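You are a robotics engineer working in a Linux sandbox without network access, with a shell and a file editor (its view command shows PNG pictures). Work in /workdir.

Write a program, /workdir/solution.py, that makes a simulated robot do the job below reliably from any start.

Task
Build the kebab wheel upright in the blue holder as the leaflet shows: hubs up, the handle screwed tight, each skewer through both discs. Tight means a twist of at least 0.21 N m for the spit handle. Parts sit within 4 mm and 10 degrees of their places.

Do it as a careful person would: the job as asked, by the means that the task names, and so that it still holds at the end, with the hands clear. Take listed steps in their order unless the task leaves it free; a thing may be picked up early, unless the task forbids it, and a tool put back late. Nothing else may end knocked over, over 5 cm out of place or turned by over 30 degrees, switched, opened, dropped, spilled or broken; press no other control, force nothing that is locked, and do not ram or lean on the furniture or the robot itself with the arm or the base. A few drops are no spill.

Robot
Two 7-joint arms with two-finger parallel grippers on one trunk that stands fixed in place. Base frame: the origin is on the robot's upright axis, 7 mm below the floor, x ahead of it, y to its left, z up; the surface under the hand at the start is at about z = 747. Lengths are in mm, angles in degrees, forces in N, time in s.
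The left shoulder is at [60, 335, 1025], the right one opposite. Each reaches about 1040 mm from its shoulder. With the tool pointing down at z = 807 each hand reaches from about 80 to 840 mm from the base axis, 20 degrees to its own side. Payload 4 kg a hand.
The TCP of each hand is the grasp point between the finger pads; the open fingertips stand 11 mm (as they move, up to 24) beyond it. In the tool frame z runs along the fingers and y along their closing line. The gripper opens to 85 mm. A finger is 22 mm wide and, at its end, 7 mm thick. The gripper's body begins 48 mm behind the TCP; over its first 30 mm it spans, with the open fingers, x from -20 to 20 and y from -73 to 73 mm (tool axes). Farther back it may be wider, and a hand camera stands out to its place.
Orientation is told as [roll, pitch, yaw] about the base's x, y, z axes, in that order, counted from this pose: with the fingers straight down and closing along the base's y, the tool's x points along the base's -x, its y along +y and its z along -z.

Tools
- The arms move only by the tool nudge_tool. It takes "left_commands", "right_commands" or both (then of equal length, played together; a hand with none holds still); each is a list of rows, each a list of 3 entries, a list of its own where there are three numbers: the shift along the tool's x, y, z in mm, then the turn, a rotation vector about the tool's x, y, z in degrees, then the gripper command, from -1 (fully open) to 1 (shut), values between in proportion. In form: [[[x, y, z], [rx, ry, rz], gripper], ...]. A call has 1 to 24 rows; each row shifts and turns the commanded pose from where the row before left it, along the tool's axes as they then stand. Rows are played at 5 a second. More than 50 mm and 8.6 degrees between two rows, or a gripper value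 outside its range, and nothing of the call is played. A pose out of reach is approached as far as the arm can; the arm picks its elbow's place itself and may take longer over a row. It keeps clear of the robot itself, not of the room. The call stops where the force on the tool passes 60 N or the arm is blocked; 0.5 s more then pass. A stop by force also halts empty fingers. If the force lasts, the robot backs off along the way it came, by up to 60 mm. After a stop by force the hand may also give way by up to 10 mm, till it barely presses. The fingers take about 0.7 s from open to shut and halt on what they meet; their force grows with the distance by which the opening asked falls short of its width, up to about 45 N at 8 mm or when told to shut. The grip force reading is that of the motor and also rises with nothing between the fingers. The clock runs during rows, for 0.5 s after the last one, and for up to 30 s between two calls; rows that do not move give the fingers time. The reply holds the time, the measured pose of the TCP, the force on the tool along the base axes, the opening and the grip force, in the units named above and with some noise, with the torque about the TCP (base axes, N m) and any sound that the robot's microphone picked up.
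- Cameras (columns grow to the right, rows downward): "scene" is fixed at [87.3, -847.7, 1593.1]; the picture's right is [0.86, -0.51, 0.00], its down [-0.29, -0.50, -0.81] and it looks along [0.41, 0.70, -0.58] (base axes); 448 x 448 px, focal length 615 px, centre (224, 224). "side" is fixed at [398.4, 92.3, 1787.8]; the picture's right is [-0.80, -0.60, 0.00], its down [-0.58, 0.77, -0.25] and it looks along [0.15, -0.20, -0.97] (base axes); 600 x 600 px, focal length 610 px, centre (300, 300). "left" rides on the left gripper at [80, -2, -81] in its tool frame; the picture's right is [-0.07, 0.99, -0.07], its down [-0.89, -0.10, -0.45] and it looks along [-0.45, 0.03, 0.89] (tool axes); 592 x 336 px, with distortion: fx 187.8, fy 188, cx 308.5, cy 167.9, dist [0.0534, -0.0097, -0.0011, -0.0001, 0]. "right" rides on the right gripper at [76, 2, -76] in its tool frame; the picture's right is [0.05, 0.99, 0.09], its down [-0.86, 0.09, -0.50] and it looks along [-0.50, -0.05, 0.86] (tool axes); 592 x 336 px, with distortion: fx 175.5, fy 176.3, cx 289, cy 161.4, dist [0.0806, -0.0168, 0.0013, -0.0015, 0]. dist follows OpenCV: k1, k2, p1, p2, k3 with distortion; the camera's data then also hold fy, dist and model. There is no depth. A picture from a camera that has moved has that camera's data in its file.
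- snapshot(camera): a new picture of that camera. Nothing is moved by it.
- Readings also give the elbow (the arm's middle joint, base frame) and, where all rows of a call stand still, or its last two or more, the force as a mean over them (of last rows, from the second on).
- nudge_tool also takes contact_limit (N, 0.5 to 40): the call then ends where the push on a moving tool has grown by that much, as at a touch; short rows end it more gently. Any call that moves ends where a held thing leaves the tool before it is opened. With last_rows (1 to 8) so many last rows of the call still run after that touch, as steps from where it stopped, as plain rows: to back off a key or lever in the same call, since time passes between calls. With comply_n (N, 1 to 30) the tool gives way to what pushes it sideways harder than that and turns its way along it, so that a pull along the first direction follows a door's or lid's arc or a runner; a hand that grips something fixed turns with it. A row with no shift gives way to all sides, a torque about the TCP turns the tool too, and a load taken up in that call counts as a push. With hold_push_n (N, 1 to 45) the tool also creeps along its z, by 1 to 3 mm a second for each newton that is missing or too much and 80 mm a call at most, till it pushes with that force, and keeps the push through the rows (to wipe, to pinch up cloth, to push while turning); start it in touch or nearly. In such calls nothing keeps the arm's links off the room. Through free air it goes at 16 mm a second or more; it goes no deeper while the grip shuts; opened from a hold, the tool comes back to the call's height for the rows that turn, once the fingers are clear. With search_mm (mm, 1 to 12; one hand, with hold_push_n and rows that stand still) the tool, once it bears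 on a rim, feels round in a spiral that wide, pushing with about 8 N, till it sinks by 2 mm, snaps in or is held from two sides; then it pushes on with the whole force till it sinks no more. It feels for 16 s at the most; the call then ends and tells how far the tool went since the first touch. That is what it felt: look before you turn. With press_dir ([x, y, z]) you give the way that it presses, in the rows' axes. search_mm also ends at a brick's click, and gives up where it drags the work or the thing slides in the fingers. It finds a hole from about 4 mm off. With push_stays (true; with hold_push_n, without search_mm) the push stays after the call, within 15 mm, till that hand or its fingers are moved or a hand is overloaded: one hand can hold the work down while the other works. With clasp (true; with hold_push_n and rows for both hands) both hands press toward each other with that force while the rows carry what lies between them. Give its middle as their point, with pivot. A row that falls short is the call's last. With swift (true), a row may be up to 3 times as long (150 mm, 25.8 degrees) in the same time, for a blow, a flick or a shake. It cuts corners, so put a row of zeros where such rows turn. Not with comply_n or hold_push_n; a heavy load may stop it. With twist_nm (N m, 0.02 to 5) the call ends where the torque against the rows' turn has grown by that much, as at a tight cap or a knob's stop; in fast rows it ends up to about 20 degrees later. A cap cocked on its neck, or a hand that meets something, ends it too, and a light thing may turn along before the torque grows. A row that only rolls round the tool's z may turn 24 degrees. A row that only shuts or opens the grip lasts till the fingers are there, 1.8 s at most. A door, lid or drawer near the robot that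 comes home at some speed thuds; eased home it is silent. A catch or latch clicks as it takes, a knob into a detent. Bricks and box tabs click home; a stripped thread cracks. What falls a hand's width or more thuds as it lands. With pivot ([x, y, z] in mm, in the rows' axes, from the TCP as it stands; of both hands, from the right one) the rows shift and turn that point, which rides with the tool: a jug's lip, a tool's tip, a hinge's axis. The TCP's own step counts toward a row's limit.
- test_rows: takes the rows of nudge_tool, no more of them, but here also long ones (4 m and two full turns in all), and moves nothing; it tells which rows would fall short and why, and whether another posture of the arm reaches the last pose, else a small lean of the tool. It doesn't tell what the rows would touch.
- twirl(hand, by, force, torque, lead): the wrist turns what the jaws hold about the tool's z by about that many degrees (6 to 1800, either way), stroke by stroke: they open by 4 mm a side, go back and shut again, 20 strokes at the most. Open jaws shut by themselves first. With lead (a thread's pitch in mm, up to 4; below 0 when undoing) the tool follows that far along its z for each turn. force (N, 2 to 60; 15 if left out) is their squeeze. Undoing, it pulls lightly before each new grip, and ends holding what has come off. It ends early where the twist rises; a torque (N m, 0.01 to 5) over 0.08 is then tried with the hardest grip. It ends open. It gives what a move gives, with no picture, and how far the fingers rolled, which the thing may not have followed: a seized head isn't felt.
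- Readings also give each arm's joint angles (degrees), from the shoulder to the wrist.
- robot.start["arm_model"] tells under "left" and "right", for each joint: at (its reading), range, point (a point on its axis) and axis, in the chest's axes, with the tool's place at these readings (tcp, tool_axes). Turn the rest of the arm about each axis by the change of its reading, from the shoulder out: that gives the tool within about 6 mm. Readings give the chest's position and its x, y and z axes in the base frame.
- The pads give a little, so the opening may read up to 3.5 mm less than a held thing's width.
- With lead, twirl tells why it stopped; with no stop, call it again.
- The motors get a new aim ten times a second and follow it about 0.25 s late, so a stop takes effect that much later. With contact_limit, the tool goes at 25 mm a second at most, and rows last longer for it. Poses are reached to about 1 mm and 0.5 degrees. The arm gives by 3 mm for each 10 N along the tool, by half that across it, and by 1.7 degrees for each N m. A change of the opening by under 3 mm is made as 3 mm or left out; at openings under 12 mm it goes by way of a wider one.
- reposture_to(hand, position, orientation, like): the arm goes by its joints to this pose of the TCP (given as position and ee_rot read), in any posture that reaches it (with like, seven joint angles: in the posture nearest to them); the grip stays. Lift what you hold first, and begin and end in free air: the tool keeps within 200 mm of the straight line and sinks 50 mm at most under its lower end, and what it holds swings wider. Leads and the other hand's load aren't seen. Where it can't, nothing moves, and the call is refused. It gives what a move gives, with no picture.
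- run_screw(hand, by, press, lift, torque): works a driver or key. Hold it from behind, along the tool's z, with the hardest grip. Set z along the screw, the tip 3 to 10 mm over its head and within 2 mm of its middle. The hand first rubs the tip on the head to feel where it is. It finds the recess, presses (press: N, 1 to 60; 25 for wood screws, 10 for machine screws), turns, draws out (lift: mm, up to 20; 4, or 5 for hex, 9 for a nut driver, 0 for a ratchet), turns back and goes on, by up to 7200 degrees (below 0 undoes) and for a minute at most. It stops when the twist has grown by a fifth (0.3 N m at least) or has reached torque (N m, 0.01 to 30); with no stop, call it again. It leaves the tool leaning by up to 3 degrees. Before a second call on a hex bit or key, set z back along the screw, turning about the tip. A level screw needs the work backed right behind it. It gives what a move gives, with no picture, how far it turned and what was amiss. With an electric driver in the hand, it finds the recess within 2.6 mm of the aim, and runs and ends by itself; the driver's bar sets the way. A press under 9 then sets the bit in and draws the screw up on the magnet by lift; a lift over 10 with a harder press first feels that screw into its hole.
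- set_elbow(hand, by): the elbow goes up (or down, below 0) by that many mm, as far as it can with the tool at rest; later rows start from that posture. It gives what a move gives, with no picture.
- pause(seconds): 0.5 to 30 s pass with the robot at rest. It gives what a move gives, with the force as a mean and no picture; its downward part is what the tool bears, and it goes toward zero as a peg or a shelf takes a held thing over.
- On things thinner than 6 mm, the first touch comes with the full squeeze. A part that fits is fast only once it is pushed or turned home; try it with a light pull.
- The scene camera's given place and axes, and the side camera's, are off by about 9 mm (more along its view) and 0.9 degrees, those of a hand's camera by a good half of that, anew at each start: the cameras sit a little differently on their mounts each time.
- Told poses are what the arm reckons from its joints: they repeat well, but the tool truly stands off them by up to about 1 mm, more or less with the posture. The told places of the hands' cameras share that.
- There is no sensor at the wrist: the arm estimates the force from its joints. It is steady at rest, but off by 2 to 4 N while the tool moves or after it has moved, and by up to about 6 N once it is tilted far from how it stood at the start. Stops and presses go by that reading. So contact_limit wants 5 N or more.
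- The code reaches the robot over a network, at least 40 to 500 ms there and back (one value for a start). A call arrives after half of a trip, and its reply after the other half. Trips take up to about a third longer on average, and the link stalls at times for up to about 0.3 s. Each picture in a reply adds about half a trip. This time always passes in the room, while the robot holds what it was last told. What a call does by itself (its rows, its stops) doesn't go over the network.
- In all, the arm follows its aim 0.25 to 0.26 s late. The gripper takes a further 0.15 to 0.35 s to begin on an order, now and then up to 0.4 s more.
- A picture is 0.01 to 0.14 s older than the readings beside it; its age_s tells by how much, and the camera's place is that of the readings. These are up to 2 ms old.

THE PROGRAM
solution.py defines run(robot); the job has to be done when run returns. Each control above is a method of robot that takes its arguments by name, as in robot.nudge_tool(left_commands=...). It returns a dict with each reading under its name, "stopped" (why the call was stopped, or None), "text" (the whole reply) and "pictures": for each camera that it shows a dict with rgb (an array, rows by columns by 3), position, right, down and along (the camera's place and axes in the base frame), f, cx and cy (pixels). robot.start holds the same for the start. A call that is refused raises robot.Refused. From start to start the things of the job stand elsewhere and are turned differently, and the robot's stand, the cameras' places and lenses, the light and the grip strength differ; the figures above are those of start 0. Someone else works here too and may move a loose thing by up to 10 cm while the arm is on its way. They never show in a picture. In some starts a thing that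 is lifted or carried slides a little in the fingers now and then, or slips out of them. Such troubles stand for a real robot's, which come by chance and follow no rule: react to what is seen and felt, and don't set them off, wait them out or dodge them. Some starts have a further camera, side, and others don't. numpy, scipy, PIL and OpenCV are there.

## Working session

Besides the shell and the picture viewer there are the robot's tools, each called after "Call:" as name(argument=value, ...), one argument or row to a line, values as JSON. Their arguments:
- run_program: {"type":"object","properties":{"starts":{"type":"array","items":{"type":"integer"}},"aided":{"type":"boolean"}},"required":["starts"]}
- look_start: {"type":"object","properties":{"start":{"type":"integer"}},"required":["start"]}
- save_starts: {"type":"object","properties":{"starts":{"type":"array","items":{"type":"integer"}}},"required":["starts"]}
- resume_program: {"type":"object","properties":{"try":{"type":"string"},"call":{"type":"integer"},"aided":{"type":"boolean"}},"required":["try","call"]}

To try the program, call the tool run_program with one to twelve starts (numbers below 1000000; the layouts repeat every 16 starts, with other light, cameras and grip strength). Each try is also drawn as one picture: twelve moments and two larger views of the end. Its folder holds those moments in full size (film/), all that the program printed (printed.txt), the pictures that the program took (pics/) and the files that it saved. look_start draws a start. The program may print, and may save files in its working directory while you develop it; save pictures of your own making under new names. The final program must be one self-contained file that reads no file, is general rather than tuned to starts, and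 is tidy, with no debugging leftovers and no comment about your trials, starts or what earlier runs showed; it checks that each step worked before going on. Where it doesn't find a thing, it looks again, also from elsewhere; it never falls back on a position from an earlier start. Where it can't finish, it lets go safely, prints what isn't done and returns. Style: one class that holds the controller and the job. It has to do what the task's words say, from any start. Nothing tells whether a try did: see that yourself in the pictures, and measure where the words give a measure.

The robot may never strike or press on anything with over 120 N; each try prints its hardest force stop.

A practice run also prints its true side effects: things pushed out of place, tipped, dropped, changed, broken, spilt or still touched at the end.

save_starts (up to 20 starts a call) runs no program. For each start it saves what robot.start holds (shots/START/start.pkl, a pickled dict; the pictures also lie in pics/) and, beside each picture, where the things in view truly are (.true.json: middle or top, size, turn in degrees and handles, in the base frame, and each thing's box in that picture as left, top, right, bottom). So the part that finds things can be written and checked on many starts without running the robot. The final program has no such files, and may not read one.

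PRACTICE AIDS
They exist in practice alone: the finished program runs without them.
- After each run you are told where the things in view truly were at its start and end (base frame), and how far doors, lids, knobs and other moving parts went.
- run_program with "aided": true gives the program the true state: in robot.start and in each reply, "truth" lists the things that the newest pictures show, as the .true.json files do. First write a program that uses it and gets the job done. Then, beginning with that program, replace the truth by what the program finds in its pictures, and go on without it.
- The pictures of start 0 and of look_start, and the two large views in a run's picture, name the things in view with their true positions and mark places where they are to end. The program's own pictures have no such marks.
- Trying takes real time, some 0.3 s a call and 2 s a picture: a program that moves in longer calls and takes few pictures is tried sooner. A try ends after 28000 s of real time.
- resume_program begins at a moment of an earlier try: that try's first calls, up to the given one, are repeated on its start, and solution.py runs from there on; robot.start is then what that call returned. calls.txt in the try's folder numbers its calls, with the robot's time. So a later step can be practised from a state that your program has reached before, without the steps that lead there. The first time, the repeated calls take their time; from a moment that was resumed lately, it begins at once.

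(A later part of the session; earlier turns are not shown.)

```bash
cd /workdir; cat src/d_vision.py
```

```text
# ---------------------------------------------------------------- vision

QUARTER_TURN = np.array([[0, 1], [-1, 0]])
DIRECTIONS = 8
BY_CHANCE, CLEAR = 0.15, 0.24
FINEST_SCALE = 0.75  # pixels per mm; a closer view tells no more, since the outlines are only so exact


def lens(picture):
    return np.array([[picture["f"], 0, picture["cx"]], [0, picture.get("fy", picture["f"]), picture["cy"]], [0, 0, 1]])


def told_place(picture):
    return frame(picture["position"], picture["along"], picture["right"])


def view_of(picture, arm, stances):
    """A hand camera's picture without distortion, with where both hands stood."""
    matrix, size = lens(picture), picture["rgb"].shape[1::-1]
    source = cv2.initUndistortRectifyMap(matrix, np.array(picture.get("dist", np.zeros(5)), float), None, matrix,
                                         size, cv2.CV_32FC2)[0]
    rgb = cv2.remap(picture["rgb"], source, None, cv2.INTER_CUBIC, borderMode=cv2.BORDER_REPLICATE)
    stances[arm.name].pose = told = told_place(picture) @ inv(arm.told_mount)
    framed = np.pad(((source > 3) & (source < np.array(size) - 4)).all(2)[3:-3, 3:-3], 3)
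    return Record(rgb=rgb, framed=framed, lens=matrix, hand=arm.name, mount=arm.mount, stances=stances, told=told,
                  maps={})


def camera(view):
    return view.stances[view.hand].pose @ view.mount.pose


def placed(view, thing):
    """The thing's pose when the view was taken; a held thing's own pose is in the tool frame."""
    return view.stances[thing.hand].pose @ thing.pose if thing.hand else thing.pose


def project(view, points):
    rays = moved(inv(camera(view)), points) @ view.lens.T
    return rays[..., :2] / np.maximum(rays[..., 2:], 1)


def pixel_index(view, pixels):
    height, width = view.framed.shape
    return (np.clip(pixels[..., 1] + 0.5, 0, height - 1).astype(np.int32) * width
            + np.clip(pixels[..., 0] + 0.5, 0, width - 1).astype(np.int32))


def sample(image, pixels):
    return cv2.remap(image, pixels.astype(np.float32), None, cv2.INTER_CUBIC, borderMode=cv2.BORDER_REPLICATE)


def blurred(image, sigma):
    return cv2.GaussianBlur(image.astype(np.float32), (0, 0), sigma)


def kept(function):
    """Computes a map of a view only once."""
    def lookup(view, *how):
        key = function.__name__, how
        if key not in view.maps:
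            view.maps[key] = function(view, *how)
        return view.maps[key]
    return lookup


@kept
def light(view):
    return blurred((view.rgb / 255) ** 2.2, 0.6)


@kept
def uncovered(view):
    """The pixels that show the room and not a hand."""
    mask = view.framed.astype(np.uint8)
    for stance in view.stances.values():
        for body in gripper(stance.opening).solids:
            corners = moved(stance.pose, body.corners)
            ahead = moved(inv(camera(view)), corners)[:, 2] > 8
            if ahead.mean() > 0.7:
                hull = cv2.convexHull(project(view, corners[ahead]).astype(np.int32))
                cv2.fillConvexPoly(mask, hull, 0)
    return cv2.erode(mask, np.ones((9, 9), np.uint8)).astype(np.float32)


@kept
def edge_maps(view, slack):
    """For each direction, how much more than by chance there is an edge within slack pixels."""
    image = blurred(np.log(view.rgb + 40.0), 0.9)
    dx, dy = (cv2.Sobel(image, cv2.CV_32F, *order, scale=1 / 8) for order in ((1, 0), (0, 1)))
    dx, dy = (d + 1.5 * (d - d.mean(2, keepdims=True)) for d in (dx, dy))
    slopes = [norm(dx * np.cos(a) + dy * np.sin(a), axis=2) for a in np.arange(DIRECTIONS) * np.pi / DIRECTIONS]
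    maps = []
    for index, slope in enumerate(slopes):
        strength = np.maximum(slope - 1.5 * slopes[index - DIRECTIONS // 2] - 0.008, 0)
        strength = strength / (cv2.dilate(strength, np.ones((5, 5))) + 0.04)
        strength = cv2.dilate(strength, cv2.getStructuringElement(cv2.MORPH_ELLIPSE, (2 * slack + 1,) * 2))
        maps.append((strength - cv2.blur(strength, (25, 25))) * view.framed)
    return np.array(maps, np.float32).ravel()


@kept
def colour_map(view, colour):
    """From 0 to 1, how well each pixel suits a colour, judged against the bench's own."""
    image = blurred(view.rgb, 0.8) + 4
    bench = np.median(image[uncovered(view) > 0], 0)
    red, green, blue = np.moveaxis(np.log(image), 2, 0)
    warmth, bench_warmth = red - blue, np.log(bench[0] / bench[2])
    shade = np.log(image.max(2) / bench.max())
    contrast = np.log(image + 16) - np.log(cv2.medianBlur(view.rgb, 61) + 20.0)
    suits = {"odd": norm(4 * contrast - 3 * contrast.mean(2, keepdims=True), axis=2) / 0.3 - 1.3,
             "blue": -warmth / 0.3 - 0.5,
             "steel": np.minimum(2.2 - 3 * abs(warmth) / max(bench_warmth, 0.3), 3 * shade + 2.5),
             "brass": np.minimum((warmth - bench_warmth) / 0.3, (green - blue) / 0.25 - 1.2),
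             "black": np.minimum(-2.5 * shade - 1, 2.5 - 3 * abs(warmth)),
             "maroon": np.minimum((red - green - np.log(bench[0] / bench[1])) / 0.1, -3 * shade)}[colour]
    return (np.clip(suits, 0, 1) * uncovered(view)).astype(np.float32).ravel()


def hidden(eye, points, blockers):
    """Which points are covered from the eye by (solids, pose, margin) blockers."""
    covered = np.zeros(len(points), bool)
    for solids, pose, margin in blockers:
        back = inv(pose)
        local = moved(back, points)
        origin = moved(back, eye)
        rays = origin - local
        for body in solids:
            nearest = np.clip(((body.centre - local) * rays).sum(1) / (rays * rays).sum(1), 0, 1)
            near = ~covered & (norm(local + nearest[:, None] * rays - body.centre, axis=1) < body.radius + margin)
            if near.any() and outside(body, origin) > 12:
                depth = margin - local[near] @ body.planes[:, :3].T - body.planes[:, 3]
                rate = rays[near] @ body.planes[:, :3].T + 1e-9
                covered[near] = np.where(rate < 0, depth / rate, 0).max(1, initial=0) \
                    < np.where(rate > 0, depth / rate, 1).min(1, initial=1)
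    return covered


def contour(view, model, pose, most, blockers=None):
    """Up to so many points of the model's edges as the view sees them, their pixels and normals."""
    eye = camera(view)[:3, 3]
    rays = moved(inv(pose), eye) - model.points
    first, second = (np.einsum("ij,ij->i", rays, face) > 0 for face in (model.first, model.second))
    chosen = np.flatnonzero((first != second) | (model.sharp & first))
    chosen = chosen[np.linspace(0, len(chosen) - 1, min(most, len(chosen))).astype(int)]
    points = moved(pose, model.points[chosen])
    if blockers is not None:
        seen = view.framed.ravel()[pixel_index(view, project(view, points))]
        seen[seen] = ~hidden(eye, points[seen], [(model.solids, pose, -0.05), *blockers])
        chosen, points = chosen[seen], points[seen]
    pixels = project(view, points)
    normals = unit(project(view, points + 0.1 * model.tangents[chosen] @ pose[:3, :3].T) - pixels) @ QUARTER_TURN
    return points, pixels, normals


def blockers_of(view, thing, things):
    """All that may cover the thing in the view."""
    if thing.kind is OPEN_PADS:
        return []
    return [(other.kind.solids, placed(view, other), -0.3) for other in things if other is not thing] \
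        + [(gripper(stance.opening).solids, stance.pose, 2.0) for stance in view.stances.values()]


def edge_strengths(view, index, normals, slack):
    direction = np.round(np.arctan2(normals[:, 1], normals[:, 0]) / np.pi * DIRECTIONS).astype(int) % DIRECTIONS
    return edge_maps(view, slack)[index + direction * view.framed.size]


def scores(view, model, pose, offsets, slack, most, blockers=None):
    """How well the view shows the model at the pose plus each offset, and what share of it is in sight."""
    points, _, normals = contour(view, model, pose, most, blockers)
    to_pixels = (view.lens @ inv(camera(view))[:3]).astype(np.float32)
    steps = (offsets @ to_pixels[:, :3].T).astype(np.float32)

    def indices(spots):
        rays = steps[:, None] + (spots @ to_pixels[:, :3].T + to_pixels[:, 3]).astype(np.float32)
        return pixel_index(view, rays[..., :2] / np.maximum(rays[..., 2:], 1))

    index = indices(points)
    sight = uncovered(view).ravel()[index] if blockers is None else np.ones(index.shape, np.float32)
    score = (edge_strengths(view, index, normals, slack) * sight).sum(1) / most
    if model.colour:
        weight = 0.25 if slack else 0.08
        score += weight * colour_map(view, model.colour)[indices(moved(pose, model.spots))].mean(1)
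    return score, sight.sum(1) / most


def distinct(model, found, count, apart):
    """The best of the (score, pose) pairs, without those that lie close to a better one."""
    chosen, marks = [], np.full((1, 2, 3), np.inf)
    for score, pose in sorted(found, key=lambda item: -item[0]):
        ends = moved(pose, [0 * Z, model.length * Z])
        if len(chosen) < count and norm(marks - ends, axis=2).max(1).min() > apart:
            chosen.append((score, pose))
            marks = np.vstack([marks, [ends]])
    return chosen


def snap(views, thing, things, poses, offsets, slack=1, count=1, most=240):
    """The thing's likeliest (score, pose) pairs among the poses and offsets, which are given in its parent frame."""
    total, sight = np.zeros((2, len(poses), len(offsets)))
    for view in views:
        parent = view.stances[thing.hand].pose if thing.hand else np.eye(4)
        blockers = None if things is None else blockers_of(view, thing, things)
        for index, pose in enumerate(poses):
            score, share = scores(view, thing.kind, parent @ pose, offsets @ parent[:3, :3].T, slack, most, blockers)
            total[index] += score
            sight[index] += share
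    found = [(row[index], shift(offsets[index]) @ pose)
             for row, pose in zip(total / (sight + 1), poses) for index in np.argsort(-row)[:8]]
    return distinct(thing.kind, found, count, 5)


def best_views(views, point, count):
    return sorted(views, key=lambda view: norm(camera(view)[:3, 3] - point)
                  + 400 * (1 - uncovered(view).ravel()[pixel_index(view, project(view, point))]))[:count]


def proposals(views, model, low, high, floor, count):
    """The likeliest things of a kind that rest on the bench between two corners."""
    tile, step = (60, 3) if len(model.rests) == 1 else (180, 5)
    offsets, found = grid(*[np.arange(-tile / 2, tile / 2, step)] * 2, [0]), []
    for centre in grid(*(np.arange(a + tile / 2, b + tile / 2, tile) for a, b in zip(low, high)), [floor]):
        nearest = best_views(views, centre, 4)
        for pose in shift(centre) @ np.array(model.rests):
            score, sight = np.sum([scores(view, model, pose, offsets, 1, 48) for view in nearest], 0)
            score /= sight + 1
            found += [(score[index], shift(offsets[index]) @ pose) for index in np.argsort(-score)[:12]]
    things = [Record(kind=model, pose=pose, hand=None) for _, pose in distinct(model, found, 8 * count, 20)]
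    yaws = np.unique(np.array([-1, 0, 1]) * norm(turn_of(model.rests[:2][-1] @ inv(model.rests[0]))) / 3)
    for thing in things:
        poses = [turn(Z * yaw, middle(thing)) @ thing.pose for yaw in yaws]
        thing.score, thing.pose = snap(views, thing, None, poses, grid(*[np.arange(-12, 12.1, 1.5)] * 2, [0]), 0)[0]
    return sorted(things, key=lambda thing: -thing.score)[:count]


def edges_near(view, pixels, normals, reach):
    """For each pixel the way to the likeliest edge along its normal, and that edge's clearness from 0 to 1."""
    if reach > 4:
        slides = grid(*[range(-reach, reach + 1)] * 2)
        slide = slides[edge_strengths(view, pixel_index(view, pixels + slides[:, None]), normals, 1).sum(1).argmax()]
        way, clearness = edges_near(view, pixels + slide, normals, 3)
        return way + normals @ slide, clearness
    steps = np.arange(-reach - 1, reach + 1.01, 0.5)
    lines = pixels[:, None] + steps[:, None] * normals[:, None]
    left, middle, right = (sample(light(view), lines + side * (normals @ QUARTER_TURN)[:, None])
                           for side in (-1.2, 0, 1.2))
    profile = (left + middle + right) / 3
    gain = (np.maximum(profile.mean(1, keepdims=True), 0) + 0.015) ** -0.7
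    slope = norm((profile[:, 2:] - profile[:, :-2]) * gain, axis=2)
    sideways = norm((left - right)[:, 2:-2] * gain, axis=2) / 2.4
    before, at, after = slope[:, :-2], slope[:, 1:-1], slope[:, 2:]
    strength = np.maximum(at - sideways - 0.015, 0) * ((at >= after) & (at > before))
    clear = strength / (strength + 0.06)
    best = np.arange(len(pixels)), (clear * np.exp(-0.5 * (steps[2:-2] / (0.6 * reach)) ** 2)).argmax(1)
    fraction = 0.25 * (before[best] - after[best]) / np.minimum(before[best] - 2 * at[best] + after[best], -1e-6)
    return steps[2:-2][best[1]] + np.clip(fraction, -0.3, 0.3), clear[best]


def hits(views, thing, things):
    """From 0 to 1, how well each visible point of the thing's outline lies on a clear edge."""
    clear = [np.zeros(15)]
    for view in views:
        _, pixels, normals = contour(view, thing.kind, placed(view, thing), 300, blockers_of(view, thing, things))
        if len(pixels):
            way, clearness = edges_near(view, pixels, normals, 2)
            clear.append(clearness * np.exp(-0.5 * (way / 0.7) ** 2))
    return np.concatenate(clear)


def agreement(views, thing, things):
    return hits(views, thing, things).mean()


def tint(views, thing, things):
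    """From 0 to 1, how well the thing has its kind's colour where it is in sight."""
    suits = [[0]]
    for view in views:
        spots = moved(placed(view, thing), thing.kind.spots)
        index = pixel_index(view, project(view, spots))
        seen = (uncovered(view).ravel()[index] > 0) & ~hidden(camera(view)[:3, 3], spots, blockers_of(view, thing, things))
        suits.append(colour_map(view, thing.kind.colour)[index[seen]])
    return np.concatenate(suits).mean()


def bore_shade(views, handle, things):
    """From 0 to 1, how much darker the middle of the handle's foot is than the face round it."""
    spots = moved(handle.pose, np.vstack([ring(1.5, -0.3, 12), ring(8, -0.3, 12)]))
    shades, weights = [0], [1e-3]
    for view in views:
        eye, pixels = camera(view)[:3, 3], project(view, spots)
        if moved(inv(handle.pose), eye)[2] < 0 and view.framed.ravel()[pixel_index(view, pixels)].all() \
                and not hidden(eye, spots, blockers_of(view, handle, things)).any():
            inner, outer = sample(light(view), pixels.reshape(2, 12, 2)).sum(2)
            shades.append(1 - inner.mean() / np.percentile(outer, 30))
            weights.append((np.linalg.svd(pixels[12:] - pixels.mean(0))[1].min() / 20) ** 4)
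    return np.average(shades, weights=weights)


def loosely(holder, give, twist, pivot=None):
    """An unknown for fit: a pose that may shift and turn by about so much along its parent's axes."""
    spread = np.maximum(np.r_[np.broadcast_to(give, 3), np.broadcast_to(twist, 3)], 1e-3)
    pivot = holder.pose[:3, 3] if pivot is None else pivot
    return Record(holder=holder, start=holder.pose, pivot=np.array(pivot, float), spread=spread, change=np.zeros(6))


def unsteady(views):
    """Unknowns for fit: how far the hands stood off their told poses when they took the views."""
    stances = [view.stances[view.hand] for view in views]
    for view, stance in zip(views, stances):
        stance.pose = view.told
    return [loosely(stance, 0.5, 0.03) for stance in stances]


def fit(views, fitted, things, unknowns, reaches=(3, 2, 2)):
    """Adjusts the unknown poses (of things, hands and camera mounts) till the outlines lie on edges."""
    stiffness = np.concatenate([unknown.spread for unknown in unknowns]) ** -2.0
    state = np.concatenate([unknown.change for unknown in unknowns])
    for reach in reaches:
        slopes, ways, weights = [np.zeros((0, len(state)))], [[]], [[]]
        for view, thing in itertools.product(views, fitted):
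            if thing.kind is OPEN_PADS and (thing.hand != view.hand or view.stances[view.hand].opening < 84):
                continue
            points, pixels, normals = contour(view, thing.kind, placed(view, thing), 500,
                                              blockers_of(view, thing, things))
            if not len(points):
                continue
            pull = np.column_stack([((project(view, points + 0.1 * axis) - pixels) * normals).sum(1) * 10
                                    for axis in (X, Y, Z)])
            stance, rows = view.stances[view.hand], np.zeros((len(points), len(state)))
            for index, unknown in enumerate(unknowns):
                holder = unknown.holder
                sign = (holder is thing) + (holder is view.stances.get(thing.hand)) \
                    - (holder is stance) - (holder is view.mount)
                if sign:
                    parent = view.stances[holder.hand].pose if holder.hand else np.eye(4)
                    lever = moved(inv(parent), points) - unknown.pivot - state[6 * index:6 * index + 3]
                    local = sign * pull @ parent[:3, :3]
                    rows[:, 6 * index:6 * index + 6] = np.hstack([local, np.radians(np.cross(lever, local))])
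            way, clearness = edges_near(view, pixels, normals, reach)
            noise = np.maximum(norm(pull, axis=1) / FINEST_SCALE, 1)
            slopes.append(rows / noise[:, None])
            ways.append(way / noise)
            weights.append(clearness ** 2 * np.minimum(norm(pull, axis=1), 1.5))
        slopes, ways, weights = np.vstack(slopes), np.concatenate(ways), np.concatenate(weights)
        step = np.zeros(len(state))
        for _ in range(6):
            trust = weights / (1 + ((ways - slopes @ step) / (reach / 4)) ** 2)
            step = np.linalg.solve((slopes.T * trust) @ slopes + np.diag(stiffness),
                                   slopes.T @ (trust * ways) - stiffness * state)
        state += step
        for unknown, change in zip(unknowns, state.reshape(-1, 6)):
            unknown.change = change.copy()
            unknown.holder.pose = shift(change[:3]) @ turn(change[3:], unknown.pivot) @ unknown.start


def refit(views, thing, things, poses, leeway):
    """Fits the thing from each of the poses, and returns (clearness, pose) pairs; leeway makes its unknown.

    Outline that one pose hides and another shows counts as no better than chance.
    """
    results = []
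    for thing.pose in poses:
        fit(views, [thing], things, [leeway(thing)], (4, 3, 2, 2))
        results.append((hits(views, thing, things), tint(views, thing, things), thing.pose))
    most = max((len(clear) for clear, _, _ in results), default=0)
    return [(BY_CHANCE + (clear - BY_CHANCE).sum() / most + 0.15 * (colour - 0.7), pose)
            for clear, colour, pose in results]


def patches(views, model, things, low, high, least=0.25, spare=2, count=10):
    """Clouds of points between two corners that have a kind's colour and belong to no known thing."""
    points = grid(*(np.arange(a, b, 5) for a, b in zip(low, high)))
    votes, sight = np.zeros((2, len(points)))
    for view in views:
        index = pixel_index(view, project(view, points))
        votes += colour_map(view, model.colour)[index]
        sight += uncovered(view).ravel()[index]
    votes /= sight + 1
    points, votes = points[votes > least], votes[votes > least]
    free = clearance(np.pad(points, [(0, 0), (0, 1)])[:, None], things) > spare
    points, votes, clouds = points[free], votes[free] - (points[free, 2] - low[2]) / 1000, []
    while len(points) and len(clouds) < count:
        near = norm(points - points[votes.argmax()], axis=1) < 50
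        clouds.append(points[near & (votes > 0.8 * votes.max())])
        points, votes = points[~near], votes[~near]
    return clouds


def home_in(views, thing, poses, spreads, chance):
    """Improves poses of a thing that may lie in any attitude by ever smaller random turns; the best come first."""
    heart, offsets = thing.kind.spots.mean(0), grid(*[[-2, -1, 0, 1, 2]] * 3)
    for spread in spreads:
        tries = [pose @ turn(chance.normal(0, spread, 3) * bool(index), heart)
                 for pose in poses for index in range(300 // len(poses))]
        poses = [pose for _, pose in snap(views, thing, None, tries, offsets * (1 + spread / 4), count=12, most=80)]
    return poses


def poses_on(views, model, cloud, chance, count=20000):
    """Of many random poses that touch a cloud of points, those with the most spots on the kind's colour."""
    poses = np.tile(np.eye(4), (count, 1, 1))
    poses[:, :3, :3] = Rotation.from_quat(chance.normal(size=(count, 4))).as_matrix()
    spots = model.spots @ poses[:, :3, :3].transpose(0, 2, 1)
    poses[:, :3, 3] = chance.choice(cloud, count) - spots[range(count), chance.integers(len(model.spots), size=count)]
    spots += poses[:, None, :3, 3]
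    votes = sum(colour_map(view, model.colour)[pixel_index(view, project(view, spots))].sum(1) for view in views)
    return poses[np.argsort(-votes)[:300]]
```

```bash
cd /workdir; cat src/e_ctrl.py src/f_find.py
```

```text
# ---------------------------------------------------------------- the controller and the job

BENCH_GUESS = 742.0
LEFT_WALL = 545.0
HEADROOM, BLIND_HEADROOM = 85.0, 225.0
TIGHT, WELL_TIGHT = 0.21, 0.31
MOST_STEPS, MOST_SETBACKS = 50, 9
WORKSPACE = (220, -450), (940, 450)
BEYOND_RACK = (-130, -300, 20), (330, -70, 31)
SURVEY = [(430, 250, 280, 0), (560, 60, 260, 90), (680, 200, 260, 180), (650, 260, 260, 270)]
SURVEY_OFFSETS = [(0, 0, 0), (-60, 50, 30), (-30, -70, 50)]


class Trouble(Exception):
    """A step did not go as planned."""


class NoWay(Trouble):
    """No free way was found; nothing has moved."""


class KebabWheel:
    outlooks = outlooks()

    def __init__(self, robot):
        self.robot = robot
        self.reading = robot.start
        x, _, z = self.reading["chest axes"]
        chest = frame(self.reading["chest position"], z, x)
        self.arms = [Record(name=name, side=side, links=linkage(robot.start["arm_model"][name], chest),
                            opening=FULLY_OPEN, load=None) for name, side in (("left", 1), ("right", -1))]
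        for arm in self.arms:
            picture = robot.start["pictures"][arm.name]
            arm.told_mount = inv(self.tool(arm)) @ told_place(picture)
            arm.mount = Record(pose=arm.told_mount, hand=arm.name)
            arm.lens, arm.size = lens(picture), np.array(picture["rgb"].shape[1::-1])
            arm.home = shift([470, arm.side * 370, BENCH_GUESS + 330]) @ leaning(180 + arm.side * 35, 0)
        self.bench = BENCH_GUESS
        self.headroom = BLIND_HEADROOM
        self.things = []
        self.holder = self.rod = self.sleeve = self.handle = None
        self.discs, self.skewers, self.parts = [], [], []
        self.bore_known = self.inspected = False
        self.twist = 0.0
        self.setbacks = 0
        self.chance = np.random.default_rng(0)

    # ------------------------------------------------------------ readings

    def tool(self, arm):
        pose = shift(self.reading[arm.name + "_position"])
        pose[:3, :3] = Rotation.from_euler("xyz", self.reading[arm.name + "_ee_rot"], degrees=True).as_matrix()
        return pose @ turn(Y * 180)

    def joints(self, arm):
        return np.array(self.reading[arm.name + "_joint angles"], float)

    def width(self, arm):
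        return float(np.clip(self.reading[arm.name + "_gripper_width"], 0, FULLY_OPEN))

    def other(self, arm):
        return self.arms[arm is self.arms[0]]

    def look(self, *arms):
        """Views from these hands' cameras, with both hands at rest."""
        stances = {arm.name: Record(pose=self.tool(arm), opening=round(self.width(arm)), hand=None)
                   for arm in self.arms}
        return [view_of(self.robot.snapshot(camera=arm.name)["pictures"][arm.name], arm, stances) for arm in arms]

    # ------------------------------------------------------------ moving

    def limbs(self, arm, joints):
        """Balls along the upper arm and the forearm."""
        points = forward(arm.links, joints)[1]
        line = np.vstack([np.linspace(points[1], points[3], 7)[2:], np.linspace(points[3], points[5], 8)[1:]])
        return np.column_stack([line, np.full(len(line), 56.0)])

    def balls(self, arm, opening=None):
        """Balls that cover the hand, in its tool frame: empty at that opening, or else as it is, with its load."""
        balls = gripper(round(opening or arm.opening or self.width(arm))).balls
        if opening is None and arm.load:
            balls = np.vstack([balls, *carried([arm.load.pose], arm.load.kind.balls)])
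        return balls

    def room(self, arm, balls, ignore=(), extra=()):
        """For sets of balls, the gap to the things and the other arm, and the gap to the bench."""
        other = self.other(arm)
        things = [thing for thing in self.things if not thing.hand and thing not in ignore]
        hand = [Record(kind=gripper(round(self.width(other))), pose=self.tool(other))]
        if other.load:
            hand.append(Record(kind=other.load.kind, pose=self.tool(other) @ other.load.pose))
        gaps = [clearance(balls, [*things, *extra]), clearance(balls, hand) - 14,
                (LEFT_WALL - balls[..., 1] - balls[..., 3]).min(-1)]
        bulk = balls[:, balls[0, :, 3] > 3.5]
        for limb in self.limbs(other, self.joints(other)):
            gaps.append((norm(bulk[..., :3] - limb[:3], axis=-1) - bulk[..., 3]).min(-1) - limb[3] - 14)
        return np.min(gaps, 0), (balls[..., 2] - balls[..., 3]).min(-1) - self.bench

    def costs(self, arm, chains, opening=None, need=1.0, above=1.0, **scene):
        """How awkward and how tight each chain of tool poses is; infinite where it can't be done.

        After setbacks the costs are blurred, so that other ways get their turn.
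        """
        balls = self.balls(arm, opening)
        lows = (chains[..., 2, :3] @ balls[:, :3].T + chains[..., 2, 3:] - balls[:, 3]).min((1, 2))
        costs = np.where(lows < self.bench + above, np.inf, strain(arm.links, chains).max(1))
        able = np.flatnonzero(np.isfinite(costs))
        for batch in np.array_split(able, len(able) // 50 + 1) if len(able) else ():
            gaps = self.room(arm, carried(chains[batch].reshape(-1, 4, 4), balls), **scene)[0]
            gaps = gaps.reshape(len(batch), -1).min(1)
            costs[batch] += np.where(gaps < need, np.inf, 20 / np.clip(gaps, 1, 25))
        return costs + self.setbacks * self.chance.random(len(costs))

    def passable(self, arm, start, joints, path, then=()):
        """The joint angles along a path if the arm can follow it and keeps its distance, less so near the ends."""
        poses = np.array([start, *through([start, *path], stride=13, swing=4)])
        steps, rates = np.arange(len(poses)), (0.6 / (1 + self.setbacks), 4)
        for gaps, want, rate in zip(self.room(arm, carried(poses, self.balls(arm))), (14, self.headroom), rates):
            if (gaps < np.minimum(want, np.minimum(gaps[0] + rate * steps, gaps[-1] + rate * steps[::-1])) - 2).any():
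                return None
        angles = postures(arm.links, joints, [*path, *then])
        if angles and np.min(self.room(arm, np.array([self.limbs(arm, q) for q in angles[::-2]]))) > 0:
            return angles
        return None

    def route(self, arm, chain, detours=0):
        """A free path to the start of a chain of poses: straight, over what is in the way, or by random stations."""
        stations = [([self.tool(arm)], self.joints(arm))]
        for attempt in range(detours + 1):
            if attempt:
                before, joints = stations[self.chance.integers(len(stations))]
                station = within_reach(arm.links, shift(self.chance.normal([-20, 0, 30], 60)) @ before[-1]
                                       @ turn(self.chance.normal(0, [25, 25, 50])))
                path = glide(before[-1], station)
                angles = np.isfinite(self.costs(arm, station[None, None], need=14, above=self.headroom)[0]) \
                    and self.passable(arm, before[-1], joints, path)
                if not angles:
                    continue
                stations.append((before + path, angles[-1]))
            before, joints = stations[-1]
            for rise, long_way in itertools.product(range(0, 351, 150 if attempt else 50),
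                                                    windings(arm.links, joints, chain)):
                path = arch(arm.links, before[-1], chain[0], rise, long_way)
                if self.passable(arm, before[-1], joints, path, through(chain)):
                    return before[1:] + path
        return None

    def play(self, arm, path, rest=2, **options):
        """Plays the poses as rows and waits so many rows more. Returns why it stopped early, if it did."""
        grip = float(1 - 2 * arm.opening / FULLY_OPEN)
        poses = [self.tool(arm), *path]
        poses += poses[-1:] * rest
        steps = [inv(a) @ b for a, b in zip(poses, poses[1:])]
        rows = [[step[:3, 3].round(3).tolist(), turn_of(step).round(4).tolist(), grip] for step in steps]
        for first in range(0, len(rows), 24):
            self.reading = self.robot.nudge_tool(**{arm.name + "_commands": rows[first:first + 24]}, **options)
            if arm.load and self.width(arm) < arm.load.width - 8:
                raise self.lose(self.unload(arm), "slipped out of the fingers")
            if self.reading["stopped"]:
                return self.reading["stopped"]
            if "out of reach" in self.reading["text"]:
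                raise Trouble(f"the {arm.name} hand fell short of its way")
        return None

    def follow(self, arm, path, **options):
        stop = self.play(arm, path, **options)
        if stop:
            raise Trouble(stop)

    def settle(self, arm, goal, tolerance=0.6, tries=3):
        """Takes up what is left of the way to a goal close by."""
        for _ in range(tries):
            error = inv(self.tool(arm)) @ goal
            if norm(error[:3, 3]) < tolerance and norm(turn_of(error)) < tolerance / 2:
                return
            self.follow(arm, glide(self.tool(arm), goal, stride=6, swing=2))

    def go(self, arm, chains, costs=(0,), most=25):
        """Goes to the start of the cheapest chain of poses that has a free way, and returns its index."""
        order = [index for index in np.argsort(costs)[:most] if np.isfinite(costs[index])]
        for index, detours in [(index, 0) for index in order] + [(index, 80) for index in order[:4]]:
            path = self.route(arm, chains[index], detours)
            if path:
                self.follow(arm, path)
                return index
        raise NoWay(f"the {arm.name} hand has no free way")

    def set_opening(self, arm, opening):
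        arm.opening = float(np.clip(opening, 0, FULLY_OPEN))
        self.play(arm, [], rest=2)

    def park(self, arm):
        """Takes the empty hand home and opens it, and unwinds the arm if it has wound itself up."""
        if norm(self.tool(arm)[:3, 3] - arm.home[:3, 3]) > 15:
            self.go(arm, [[arm.home]])
        if abs(self.joints(arm) - EASY_POSTURE).max() > 35:
            with suppress(self.robot.Refused):
                self.reading = self.robot.reposture_to(hand=arm.name, position=self.reading[arm.name + "_position"],
                                                       orientation=self.reading[arm.name + "_ee_rot"], like=EASY_POSTURE)
        if arm.opening < FULLY_OPEN:
            self.set_opening(arm, FULLY_OPEN)

    def park_both(self):
        for arm in sorted(self.arms, key=lambda arm: -self.tool(arm)[2, 3]):
            with suppress(NoWay):
                self.park(arm)
        for arm in self.arms:
            self.park(arm)

    # ------------------------------------------------------------ finding things

    def overview(self, offset):
        """Views of the whole bench from above, with both cameras turned all ways."""
        views = []
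        self.park_both()
        for arm in self.arms:
            for x, y, height, roll in SURVEY:
                goal = shift(np.add([x, arm.side * y, self.bench + height], offset)) @ leaning(180 + arm.side * roll, 0)
                chains = np.array([[within_reach(arm.links, shift(Z * rise) @ goal)] for rise in (0, 50)])
                with suppress(NoWay):
                    self.go(arm, chains, self.costs(arm, chains, need=15) + [0, 100])
                    views += self.look(arm)
            self.park(arm)
        return views

    def calibrate(self, views):
        """Finds the holder, and from it and the hands' own finger pads where the cameras truly sit."""
        pads = [Record(kind=OPEN_PADS, pose=np.eye(4), hand=arm.name) for arm in self.arms]
        for arm, pad in zip(self.arms, pads):
            offsets = grid(*[range(-15, 16)] * 2, range(-30, 31, 2)) @ arm.mount.pose[:3, :3].T
            (_, seen), = snap([view for view in views if view.hand == arm.name], pad, [], [pad.pose], offsets)
            arm.mount.pose = inv(seen) @ arm.mount.pose
        before = [arm.mount.pose for arm in self.arms]
        for holder in proposals(views, HOLDER, *WORKSPACE, self.bench, 4):
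            unknowns = [loosely(holder, 10, [0, 0, 5])] + [loosely(arm.mount, 2, 0.5) for arm in self.arms]
            fit(views, [holder, *pads], [], unknowns, (12, 8, 5, 3, 2))
            if agreement(views, holder, []) > 0.35:
                self.holder, self.things, self.bench = holder, [holder], holder.pose[2, 3]
                return pads, unknowns
            for arm, mount in zip(self.arms, before):
                arm.mount.pose = mount
        raise Trouble("the holder is not to be seen")

    def find(self, views, model, count=1):
        """So many things of a kind as they are laid out, or trouble."""
        found = []
        for thing in proposals(views, model, *WORKSPACE, self.bench, 2 * count + 4):
            fit(views, [thing], self.things, [loosely(thing, [3, 3, 0.3], [0, 0, 5], middle(thing))], (4, 3, 2, 2))
            found.append((agreement(views, thing, self.things), thing.pose))
        things = [Record(kind=model, pose=pose, hand=None, views=views, place=None, haunts=[])
                  for clearness, pose in distinct(model, found, count, 50) if clearness > 0.27]
        if len(things) < count:
            raise Trouble(f"the {model.name} is not to be seen")
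        self.things += things
        return things

    def take_stock(self, views):
        """Finds all the things of the job in the views."""
        pads, unknowns = self.calibrate(views)
        self.find(views, LEAFLET)
        rack, = self.find(views, RACK)
        rack.kind = BLOCK
        self.skewers = [Record(kind=SKEWER, pose=rack.pose @ shift(slot), hand=None, views=views, place=None, haunts=[])
                        for slot in SLOTS]
        self.things += self.skewers
        self.discs = sorted(self.find(views, DISC, 2), key=lambda disc: norm(middle(disc) - middle(self.holder)))
        self.sleeve, = self.find(views, SLEEVE)
        unknowns += [loosely(thing, 3, [0, 0, 3]) for thing in self.discs] + [loosely(self.sleeve, 3, 0)]
        fit(views, [self.holder, *pads, *self.discs, self.sleeve], self.things, unknowns)
        self.bench = np.mean([thing.pose[2, 3] for thing in (self.holder, *self.discs)])
        self.rod, = self.find(views, ROD)
        self.handle, = self.find(views, HANDLE)
        for model, part in (PEG, self.sleeve), (CRADLE, self.rod):
            pose = shift([*middle(part)[:2], self.bench]) @ turn(Z * heading(part.pose[:, 2]))
            self.things.append(Record(kind=model, pose=pose, hand=None))
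        for cloud in patches(views, CLUTTER, self.things, *(rack.pose[:3, 3] + BEYOND_RACK), 0.5, 35, 20):
            self.things.append(Record(kind=CLUTTER, pose=shift([*cloud.mean(0)[:2], self.bench]), hand=None))
        for skewer in self.skewers:
            self.measure(skewer, [])
        self.parts = [self.rod, self.discs[0], self.sleeve, self.discs[1], self.handle, *self.skewers]

    def survey(self):
        views = []
        for offset in SURVEY_OFFSETS:
            views += self.overview(offset)
            try:
                self.take_stock(views)
                return
            except Trouble as trouble:
                self.things, missing = [], trouble
        raise missing

    def measure(self, part, views):
        """Refines where a part rests, and returns how clearly the new views show it there."""
        twist = [1.5, 1.5, 0] if upright(part.pose) and not part.kind.period else [0, 0, 4]
        unknowns = [loosely(part, [2, 2, 1], twist, middle(part)), *unsteady(part.views[-9:])]
        part.views = part.views[-9:] + views
        fit(part.views, [part], self.things, unknowns, (5, 4, 3, 2, 2))
        return agreement(views, part, self.things)

    def in_the_way(self, arm, ignore):
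        """What may block the view of the arm's camera."""
        other = self.other(arm)
        return [(thing.kind.solids, thing.pose, 2) for thing in self.things if not thing.hand and thing not in ignore] \
            + [(gripper(round(self.width(other))).solids, self.tool(other), 0)]

    def vantages(self, arm, spots, dislike, extra, ignore):
        """Poses from which the hand's camera sees the spots, and their costs; dislike rates directions to it."""
        poses, aims = self.outlooks
        centre, poses = np.mean(spots, 0), poses.copy()
        poses[:, :3, 3] = centre - np.einsum("nij,nj->ni", poses[:, :3, :3], moved(arm.mount.pose, aims))
        eyes = poses @ arm.mount.pose
        seen = np.einsum("nki,nij->nkj", spots - eyes[:, None, :3, 3], eyes[:, :3, :3])
        offside = abs(seen[..., :2] / np.maximum(seen[..., 2:], 1) - [0, -0.12]) / [0.85, 0.5]
        costs = strain(arm.links, poses) + dislike(unit(eyes[:, :3, 3] - centre)) + aims[:, 2] / 40 \
            + 2 * offside.max((1, 2)) ** 6 + norm(turn_of(poses @ inv(self.tool(arm))), axis=1) / 150
        best = np.argsort(costs + 100 * (poses[:, 2, 3] < self.bench + HEADROOM))[:500]
        poses, eyes, blockers = poses[best], eyes[best], self.in_the_way(arm, ignore)
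        costs = costs[best] + self.costs(arm, poses[:, None], FULLY_OPEN, need=15, above=HEADROOM - 5, extra=extra)
        for index in np.flatnonzero(np.isfinite(costs)):
            costs[index] += 15 * hidden(eyes[index, :3, 3], spots, blockers).mean()
        return poses, costs

    def watch(self, arms, spots, dislike, extra=(), ignore=()):
        """Brings one of these hands' cameras to where it has a good view of the spots, and returns that arm."""
        choices = {arm: self.vantages(arm, np.array(spots), dislike, extra, ignore) for arm in arms}
        arm = min(arms, key=lambda arm: choices[arm][1].min())
        self.go(arm, choices[arm][0][:, None], choices[arm][1], 60)
        return arm

    def examine(self, spots, parts, count=2):
        """Close views of the spots, which lie in these parts, from several sides."""
        views, centre = [], spots.mean(0)

        def dislike(rays):
            return sum(10 * (rays @ unit(camera(view)[:3, 3] - centre)) ** 2 for view in views) \
                + ((rays[:, 2] - 0.65) / 0.25) ** 2

        for _ in range(count):
            arm = self.watch(self.arms, spots, dislike, ignore=parts)
            views += self.look(arm)
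            self.park(arm)
        return views

    def find_bore(self):
        """Looks at the handle's free ends to learn which one has the bore."""
        handle, shades = self.handle, []
        for _ in range(2):
            handle.pose = end_over_end(handle)
            if not upright(handle.pose):
                slant = unit(0.8 * Z - handle.pose[:3, 2])
                arm = self.watch(self.arms, moved(handle.pose, ring(6, -1, 4)), lambda rays: 25 * (1 - rays @ slant),
                                 ignore=[handle])
                if self.measure(handle, self.look(arm)) < CLEAR:
                    raise self.lose(handle, "is no longer where it was")
                self.park(arm)
            shades.append(0.3 if upright(handle.pose) else bore_shade(handle.views, handle, self.things))
        if max(shades) < 0.25:
            raise Trouble("the handle's bore is not to be seen")
        if shades[0] > shades[1]:
            handle.pose = end_over_end(handle)
        self.bore_known = True

    def lose(self, part, why):
        """Forgets where the part is, and returns the trouble to raise."""
        self.things.remove(part)
        part.place, self.headroom = None, BLIND_HEADROOM
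        self.bore_known &= part is not self.handle
        return Trouble(f"the {part.kind.name} {why}")

    def weigh(self, views, part, poses):
        """Fits a lost part from each pose. Returns the results that leave room for all known things, the best first."""
        others = [thing for thing in self.things if thing is not part]
        found = refit(views, part, others, poses, lambda part: loosely(part, 3, 5, middle(part)))
        return distinct(part.kind, [
            (clearness, pose) for clearness, pose in found if moved(pose, part.kind.points)[:, 2].min() > self.bench - 8
            and all(norm(middle(twin) - moved(pose, Z * part.kind.length / 2)) > 10
                    for twin in others if twin.kind is part.kind)], 3, 30)

    def clues(self, views, part, low, high):
        """Where the views suggest a lost part: where it came from or was going to, or on patches of its colour."""
        poses = []
        for place in part.haunts:
            offsets = grid([-2, 0, 2], [-2, 0, 2], np.arange(-8, place.travel + 3, 2))
            poses.append(snap(views, part, self.things, [seat_of(place)], offsets)[0][1])
        for cloud in patches(views, part.kind, self.things, [*low, self.bench + 3], [*high, self.bench + 240]):
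            nearest = best_views(views, cloud.mean(0), 5)
            poses += home_in(nearest, part, poses_on(nearest, part.kind, cloud, self.chance), (12, 12, 6, 3),
                             self.chance)[:2]
        return [pose for _, pose in self.weigh(views, part, poses)]

    def confirm(self, part, pose):
        """Has a close look at whether the part lies there, and measures it if so."""
        part.pose, self.headroom = pose, HEADROOM
        stand_in = Record(kind=part.kind, pose=pose, hand=None)
        self.things.append(stand_in)
        try:
            part.views = self.examine(moved(pose, part.kind.spots), [stand_in])
        finally:
            self.things.remove(stand_in)
        poses = home_in(part.views, part, [pose, end_over_end(part)], (10, 5, 2), self.chance)
        for clearness, part.pose in self.weigh(part.views, part, [pose, *poses[:5]])[:1]:
            if clearness > 0.3:
                self.things.append(part)
                return True
        self.headroom = BLIND_HEADROOM
        return False

    def refind(self, part):
        """Looks for a part that has been moved or has fallen: round where it was last, then all over the bench."""
        last, views = middle(part)[:2], []
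        for offset, reach in zip(SURVEY_OFFSETS, (170, 350, 600)):
            views += self.overview(offset)
            if any(self.confirm(part, pose) for pose in self.clues(views, part, last - reach, last + reach)):
                if part is self.sleeve and part.pose[2, 2] < 0:
                    part.pose = end_over_end(part)
                part.place = next((place for place in part.haunts if place.targets and sits(part, place)), None)
                return
        raise Trouble(f"the {part.kind.name} is not to be found")
```

```bash
cd /workdir; cat src/g_hand.py
```

```text
    # ------------------------------------------------------------ following parts by sight

    def leeway(self, thing):
        """How far a thing may be off since it was last seen, as an unknown for fit."""
        if thing.hand:
            return loosely(thing, [3, 0.7, 3], [2, 4, 2], thing.pinch)
        if thing is self.holder:
            return loosely(thing, 0.7, 0)
        if thing is self.rod:
            return loosely(thing, [0.7, 0.7, 1], 1, moved(thing.pose, Z * 20))
        return loosely(thing, [2, 2, 1], [1, 1, 5 if thing.kind is DISC else 0.3], middle(thing))

    def track(self, views, thing):
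        """Follows a thing that may have slid in the fingers, rolled or swung. Returns whether it has."""
        steps, before = np.arange(-27, 28, 1.5), thing.pose
        (stayed, _), = refit(views, thing, self.things, [before], self.leeway)
        found = [(max(stayed + 0.04, 0.3), before)]
        if thing.hand or stayed < 0.42:
            axis, pivot = (Y, thing.pinch) if thing.hand else (Z, middle(thing))
            offsets = grid(*([0] if along else steps for along in axis))
            rivals = snap(views, thing, self.things, [turn(axis * swing, pivot) @ before for swing in steps], offsets,
                          count=5)
            found += refit(views, thing, self.things, [pose for _, pose in rivals], self.leeway)
        (_, thing.pose), = distinct(thing.kind, found, 1, 0)
        return thing.pose is not before

    def sight(self, arm, targets):
        """Measures the targets and the held part, if any, with both cameras."""
        views = self.look(arm, self.other(arm))
        fitted, unknowns = [], unsteady(views[1:])
        for thing in targets + [arm.load] * bool(arm.load):
            if thing.hand or thing.kind in (DISC, HANDLE) or not upright(thing.pose):
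                self.track(views, thing)
            fitted.append(thing)
            unknowns.append(self.leeway(thing))
            fit(views, fitted, self.things, unknowns, (4, 3, 2, 2))
        return views

    # ------------------------------------------------------------ picking up

    def placing_costs(self, part, place, choices=None):
        """For each choice of arm and hold that will do, how hard it is to put the part in the place."""
        table = {}
        for arm, way in itertools.product(self.arms, HOLDS[part.kind]) if choices is None else choices:
            chains = lower_to(seat_of(place) @ way.poses, place.travel)
            costs = self.costs(arm, chains, way.width + LET_GO, ignore=[part])
            for index in np.argsort(costs)[:6]:
                if np.isfinite(costs[index]) and windings(arm.links, self.joints(arm), chains[index]):
                    table[arm, way] = way.dislike + costs[index]
                    break
        return table

    def threaded(self, part, pose):
        """How far the part, in a pose, has to be drawn along its axis to come free of what it stands in."""
        if not upright(pose) or pose[2, 3] + part.kind.length < self.bench + 70:
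            return 0
        lifts = np.arange(0, 250, 5)
        balls = carried([pose @ shift(Z * lift) for lift in lifts], part.kind.balls)
        return lifts[np.argmax(clearance(balls, [thing for thing in self.things if thing is not part]) > 6)]

    def grasps(self, part, pose, placing, extra=()):
        """The grasps by which the part can be taken from a pose and placed, the best first."""
        origin, options = anywhere(pose, self.threaded(part, pose)), []
        for (arm, way), onward in placing.items():
            costs = self.costs(arm, reach_for(origin, way.poses), way.width + part.kind.slack,
                               ignore=[part], extra=extra)
            options += [Record(cost=cost + onward, arm=arm, way=way, pose=grasp, width=way.width, origin=origin)
                        for cost, grasp in zip(costs, way.poses) if np.isfinite(cost)]
        return sorted(options, key=lambda option: option.cost)

    def hardship(self, *how):
        return min([grasp.cost for grasp in self.grasps(*how)], default=np.inf)

    def approach(self, part, placing):
        """Brings a hand in front of the part for the best grasp that has a free way, and returns that grasp."""
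        for grasp in self.grasps(part, part.pose, placing)[:30]:
            arm = grasp.arm
            arm.opening = grasp.width + part.kind.slack
            path = self.route(arm, reach_for(grasp.origin, grasp.pose))
            if path:
                self.set_opening(arm, arm.opening)
                self.follow(arm, path)
                return grasp
            arm.opening = FULLY_OPEN
        return None

    def take(self, part, grasp, place):
        """Looks at the part once more, grips it and lifts it clear, to go to a place."""
        arm, views = grasp.arm, self.look(grasp.arm)
        if not grasp.origin.travel and self.track(views, part):
            part.views = []
        if self.measure(part, views) < CLEAR or not sits(part, grasp.origin, 6):
            raise self.lose(part, "is no longer where it was")
        part.haunts = [anywhere(part.pose, grasp.origin.travel), place]
        start, near, grasping, lifted = reach_for(part.haunts[0], grasp.pose)
        self.follow(arm, through([self.tool(arm), start, near @ shift(-Z * 10)], stride=10), rest=0)
        self.play(arm, glide(self.tool(arm), grasping, stride=5), contact_limit=10)
        if norm(self.tool(arm)[:3, 3] - grasping[:3, 3]) < 4:
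            self.set_opening(arm, 0)
        if abs(self.width(arm) - grasp.width) > 4:
            self.set_opening(arm, grasp.width + part.kind.slack)
            self.follow(arm, glide(self.tool(arm), start, stride=8))
            raise self.lose(part, "was not between the fingers")
        part.pose, part.hand, arm.load = inv(self.tool(arm)) @ part.pose, arm.name, part
        part.width, part.pinch = grasp.width, Z * (fingertip(grasp.width) - 7)
        part.pose = shift(-Y * moved(part.pose @ grasp.pose, part.pinch)[1]) @ part.pose
        self.follow(arm, glide(self.tool(arm), lifted, stride=8), contact_limit=18)
        if not grasp.origin.travel:
            ways = [Z, -lifted[:3, 2]] + [toward(azimuth, 15) for azimuth in range(0, 360, 45)]
            exits = np.array([[shift(way * length) @ lifted for length in (10, 20, 30, 40)] for way in ways])
            costs = self.costs(arm, exits)
            if np.isfinite(costs.min()):
                self.follow(arm, list(exits[np.argmin(costs - 2 * np.dot(ways, Z))]))

    def free_spots(self, part):
        """Poses in which the part could rest on the bench, well clear of all else."""
        rests = [pose for rest in part.kind.attitudes for pose in turned(rest, 1 if upright(rest) else 360, 45)]
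        spots = grid(range(360, 641, 40), range(-60, 341, 40), [self.bench])
        others, poses = [thing for thing in self.things + self.future_wheel() if thing is not part], []
        for rest in rests:
            balls = carried([shift(spot) @ rest for spot in spots], part.kind.balls[::4] + [0, 0, 0, 55])
            costs = norm(spots - middle(part), axis=1) + abs(spots[:, 0] - 500) - 8 * clearance(balls, others)
            poses += [shift(spot) @ rest for spot in spots[np.argsort(costs)[:3]]]
        return poses

    def shift_aside(self, part, placing):
        """Puts the part down where it can be taken as it has to be held."""
        wheel, ways = self.future_wheel(), HOLDS[part.kind] + LOOSE_HOLDS[part.kind]
        grasps = self.grasps(part, part.pose, {(arm, way): way.dislike for arm in self.arms for way in ways})
        choices = [*dict.fromkeys((grasp.arm, grasp.way) for grasp in grasps)][:16]
        for pose in sorted(self.free_spots(part), key=lambda pose: self.hardship(part, pose, placing, wheel))[:15]:
            grasp = self.approach(part, self.placing_costs(part, anywhere(pose), choices))
            if grasp:
                self.take(part, grasp, anywhere(pose))
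                self.put(grasp.arm, anywhere(pose))
                return
        raise Trouble(f"no hand can take the {part.kind.name}")

    def install(self, part, place):
        """Takes the part in a hold that suits the place, if need be after moving it, and puts it there."""
        for _ in range(3):
            placing = self.placing_costs(part, place)
            if not placing:
                break
            grasp = self.approach(part, placing)
            if grasp:
                self.take(part, grasp, place)
                self.put(grasp.arm, place)
                return
            self.shift_aside(part, placing)
            self.park_both()
        raise Trouble(f"no hand can bring the {part.kind.name} to its place")

    # ------------------------------------------------------------ putting in place

    def unload(self, arm):
        part = arm.load
        part.pose, part.hand, part.views, arm.load = self.tool(arm) @ part.pose, None, [], None
        return part

    def let_go(self, arm):
        self.set_opening(arm, self.unload(arm).width + LET_GO)
        with suppress(Trouble):
            self.follow(arm, glide(self.tool(arm), self.tool(arm) @ shift(-Z * 45), stride=9))

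    def bring(self, arm, place):
        """Holds the part over its place, with the other hand's camera looking on from the side."""
        part, seat = arm.load, seat_of(place)
        spots = seat[:3, 3] + np.outer([20, place.travel + 2, place.travel + 12, place.travel + 45], Z)
        chains = lower_to(spun(seat, part.kind) @ inv(part.pose), place.travel)
        eyes, blockers = (chains[:, 0] @ arm.mount.pose)[:, :3, 3], self.in_the_way(arm, place.targets)
        costs = self.costs(arm, chains, part.width + LET_GO, need=-2, above=-2)
        index = self.go(arm, chains, costs + [hidden(eye, spots[1:], blockers).sum() for eye in eyes])
        if place.travel:
            own = unit((eyes[index] - seat[:3, 3])[:2])
            way_down = [Record(kind=gripper(round(part.width + LET_GO)), pose=pose) for pose in chains[index]]
            self.watch([self.other(arm)], spots,
                       lambda rays: 10 * (unit(rays[:, :2]) @ own) ** 2 + ((rays[:, 2] - 0.45) / 0.2) ** 2,
                       way_down, [self.rod])

    def over(self, arm, place):
        """The held part's nearest pose on its seat, the way up from there, and how far up that way the part is."""
        held = self.tool(arm) @ arm.load.pose
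        seat = matching(seat_of(place), held, arm.load.kind)
        up = seat[:3, 2] if place.travel else Z
        return seat, up, (held - seat)[:3, 3] @ up

    def line_up(self, arm, place, dither):
        """Brings the held part by sight to just above where it enters its place."""
        part, level = arm.load, place.travel + 7
        for attempt in range(5):
            self.sight(arm, place.targets)
            seat, up, height = self.over(arm, place)
            aligned = seat @ dither @ inv(part.pose)
            error = inv(self.tool(arm) @ part.pose) @ shift(up * height) @ seat @ dither
            if abs(height - level) < 4 and norm(error[:3, 3]) < 1.2 + attempt / 4 and norm(turn_of(error)[:2]) < 2:
                break
            self.settle(arm, shift(up * max(height, level)) @ aligned, 1.2, 1)
            self.play(arm, glide(self.tool(arm), shift(up * level) @ aligned, stride=6), contact_limit=9)
        self.settle(arm, shift(up * (level - 3)) @ aligned)

    def lower(self, arm, place, push):
        """Lowers the held part till it meets so much force, and returns how far it then is from its seat."""
        _, up, height = self.over(arm, place)
        levels = [height]
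        while levels[-1] > -6:
            levels.append(levels[-1] - (7 if 12 < levels[-1] < place.travel - 8 else 2.5))
        touched = self.play(arm, [shift(up * (level - height)) @ self.tool(arm) for level in levels[1:]],
                            contact_limit=push)
        if not touched or abs(self.over(arm, place)[2]) > SEATED:
            self.sight(arm, place.targets)
        return self.over(arm, place)[2]

    def insert(self, arm, place):
        """Lowers the held part onto its seat; where it catches, it is drawn back and offered a little differently."""
        for attempt, spin in enumerate((0, 0, 4, -4, 12, -12)):
            aside = toward(self.chance.uniform(0, 360)) * attempt / 2
            self.line_up(arm, place, shift(aside) @ turn(Z * spin * bool(arm.load.kind in (ROD, DISC))))
            for push in 9, 12, 15:
                height = self.lower(arm, place, push + attempt)
                if height < SEATED + 2 * (not place.travel):
                    return
                if height > place.travel - 4:
                    break
            above = shift(self.over(arm, place)[1] * max(place.travel + 7 - height, 7)) @ self.tool(arm)
            self.follow(arm, glide(self.tool(arm), above, stride=6), contact_limit=25)
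        raise Trouble(f"the {arm.load.kind.name} doesn't go into its place")

    def put(self, arm, place):
        """Puts the held part in the place, lets go, and checks that it stays."""
        part = arm.load
        self.bring(arm, place)
        self.insert(arm, place)
        self.let_go(arm)
        part.pose = matching(seat_of(place), part.pose, part.kind)
        part.views = self.sight(arm, [*place.targets, part])
        if agreement(part.views, part, self.things) < 0.2 or place.targets and not sits(part, place):
            raise self.lose(part, "is not seen in its place")
        part.place = place if place.targets else None
```

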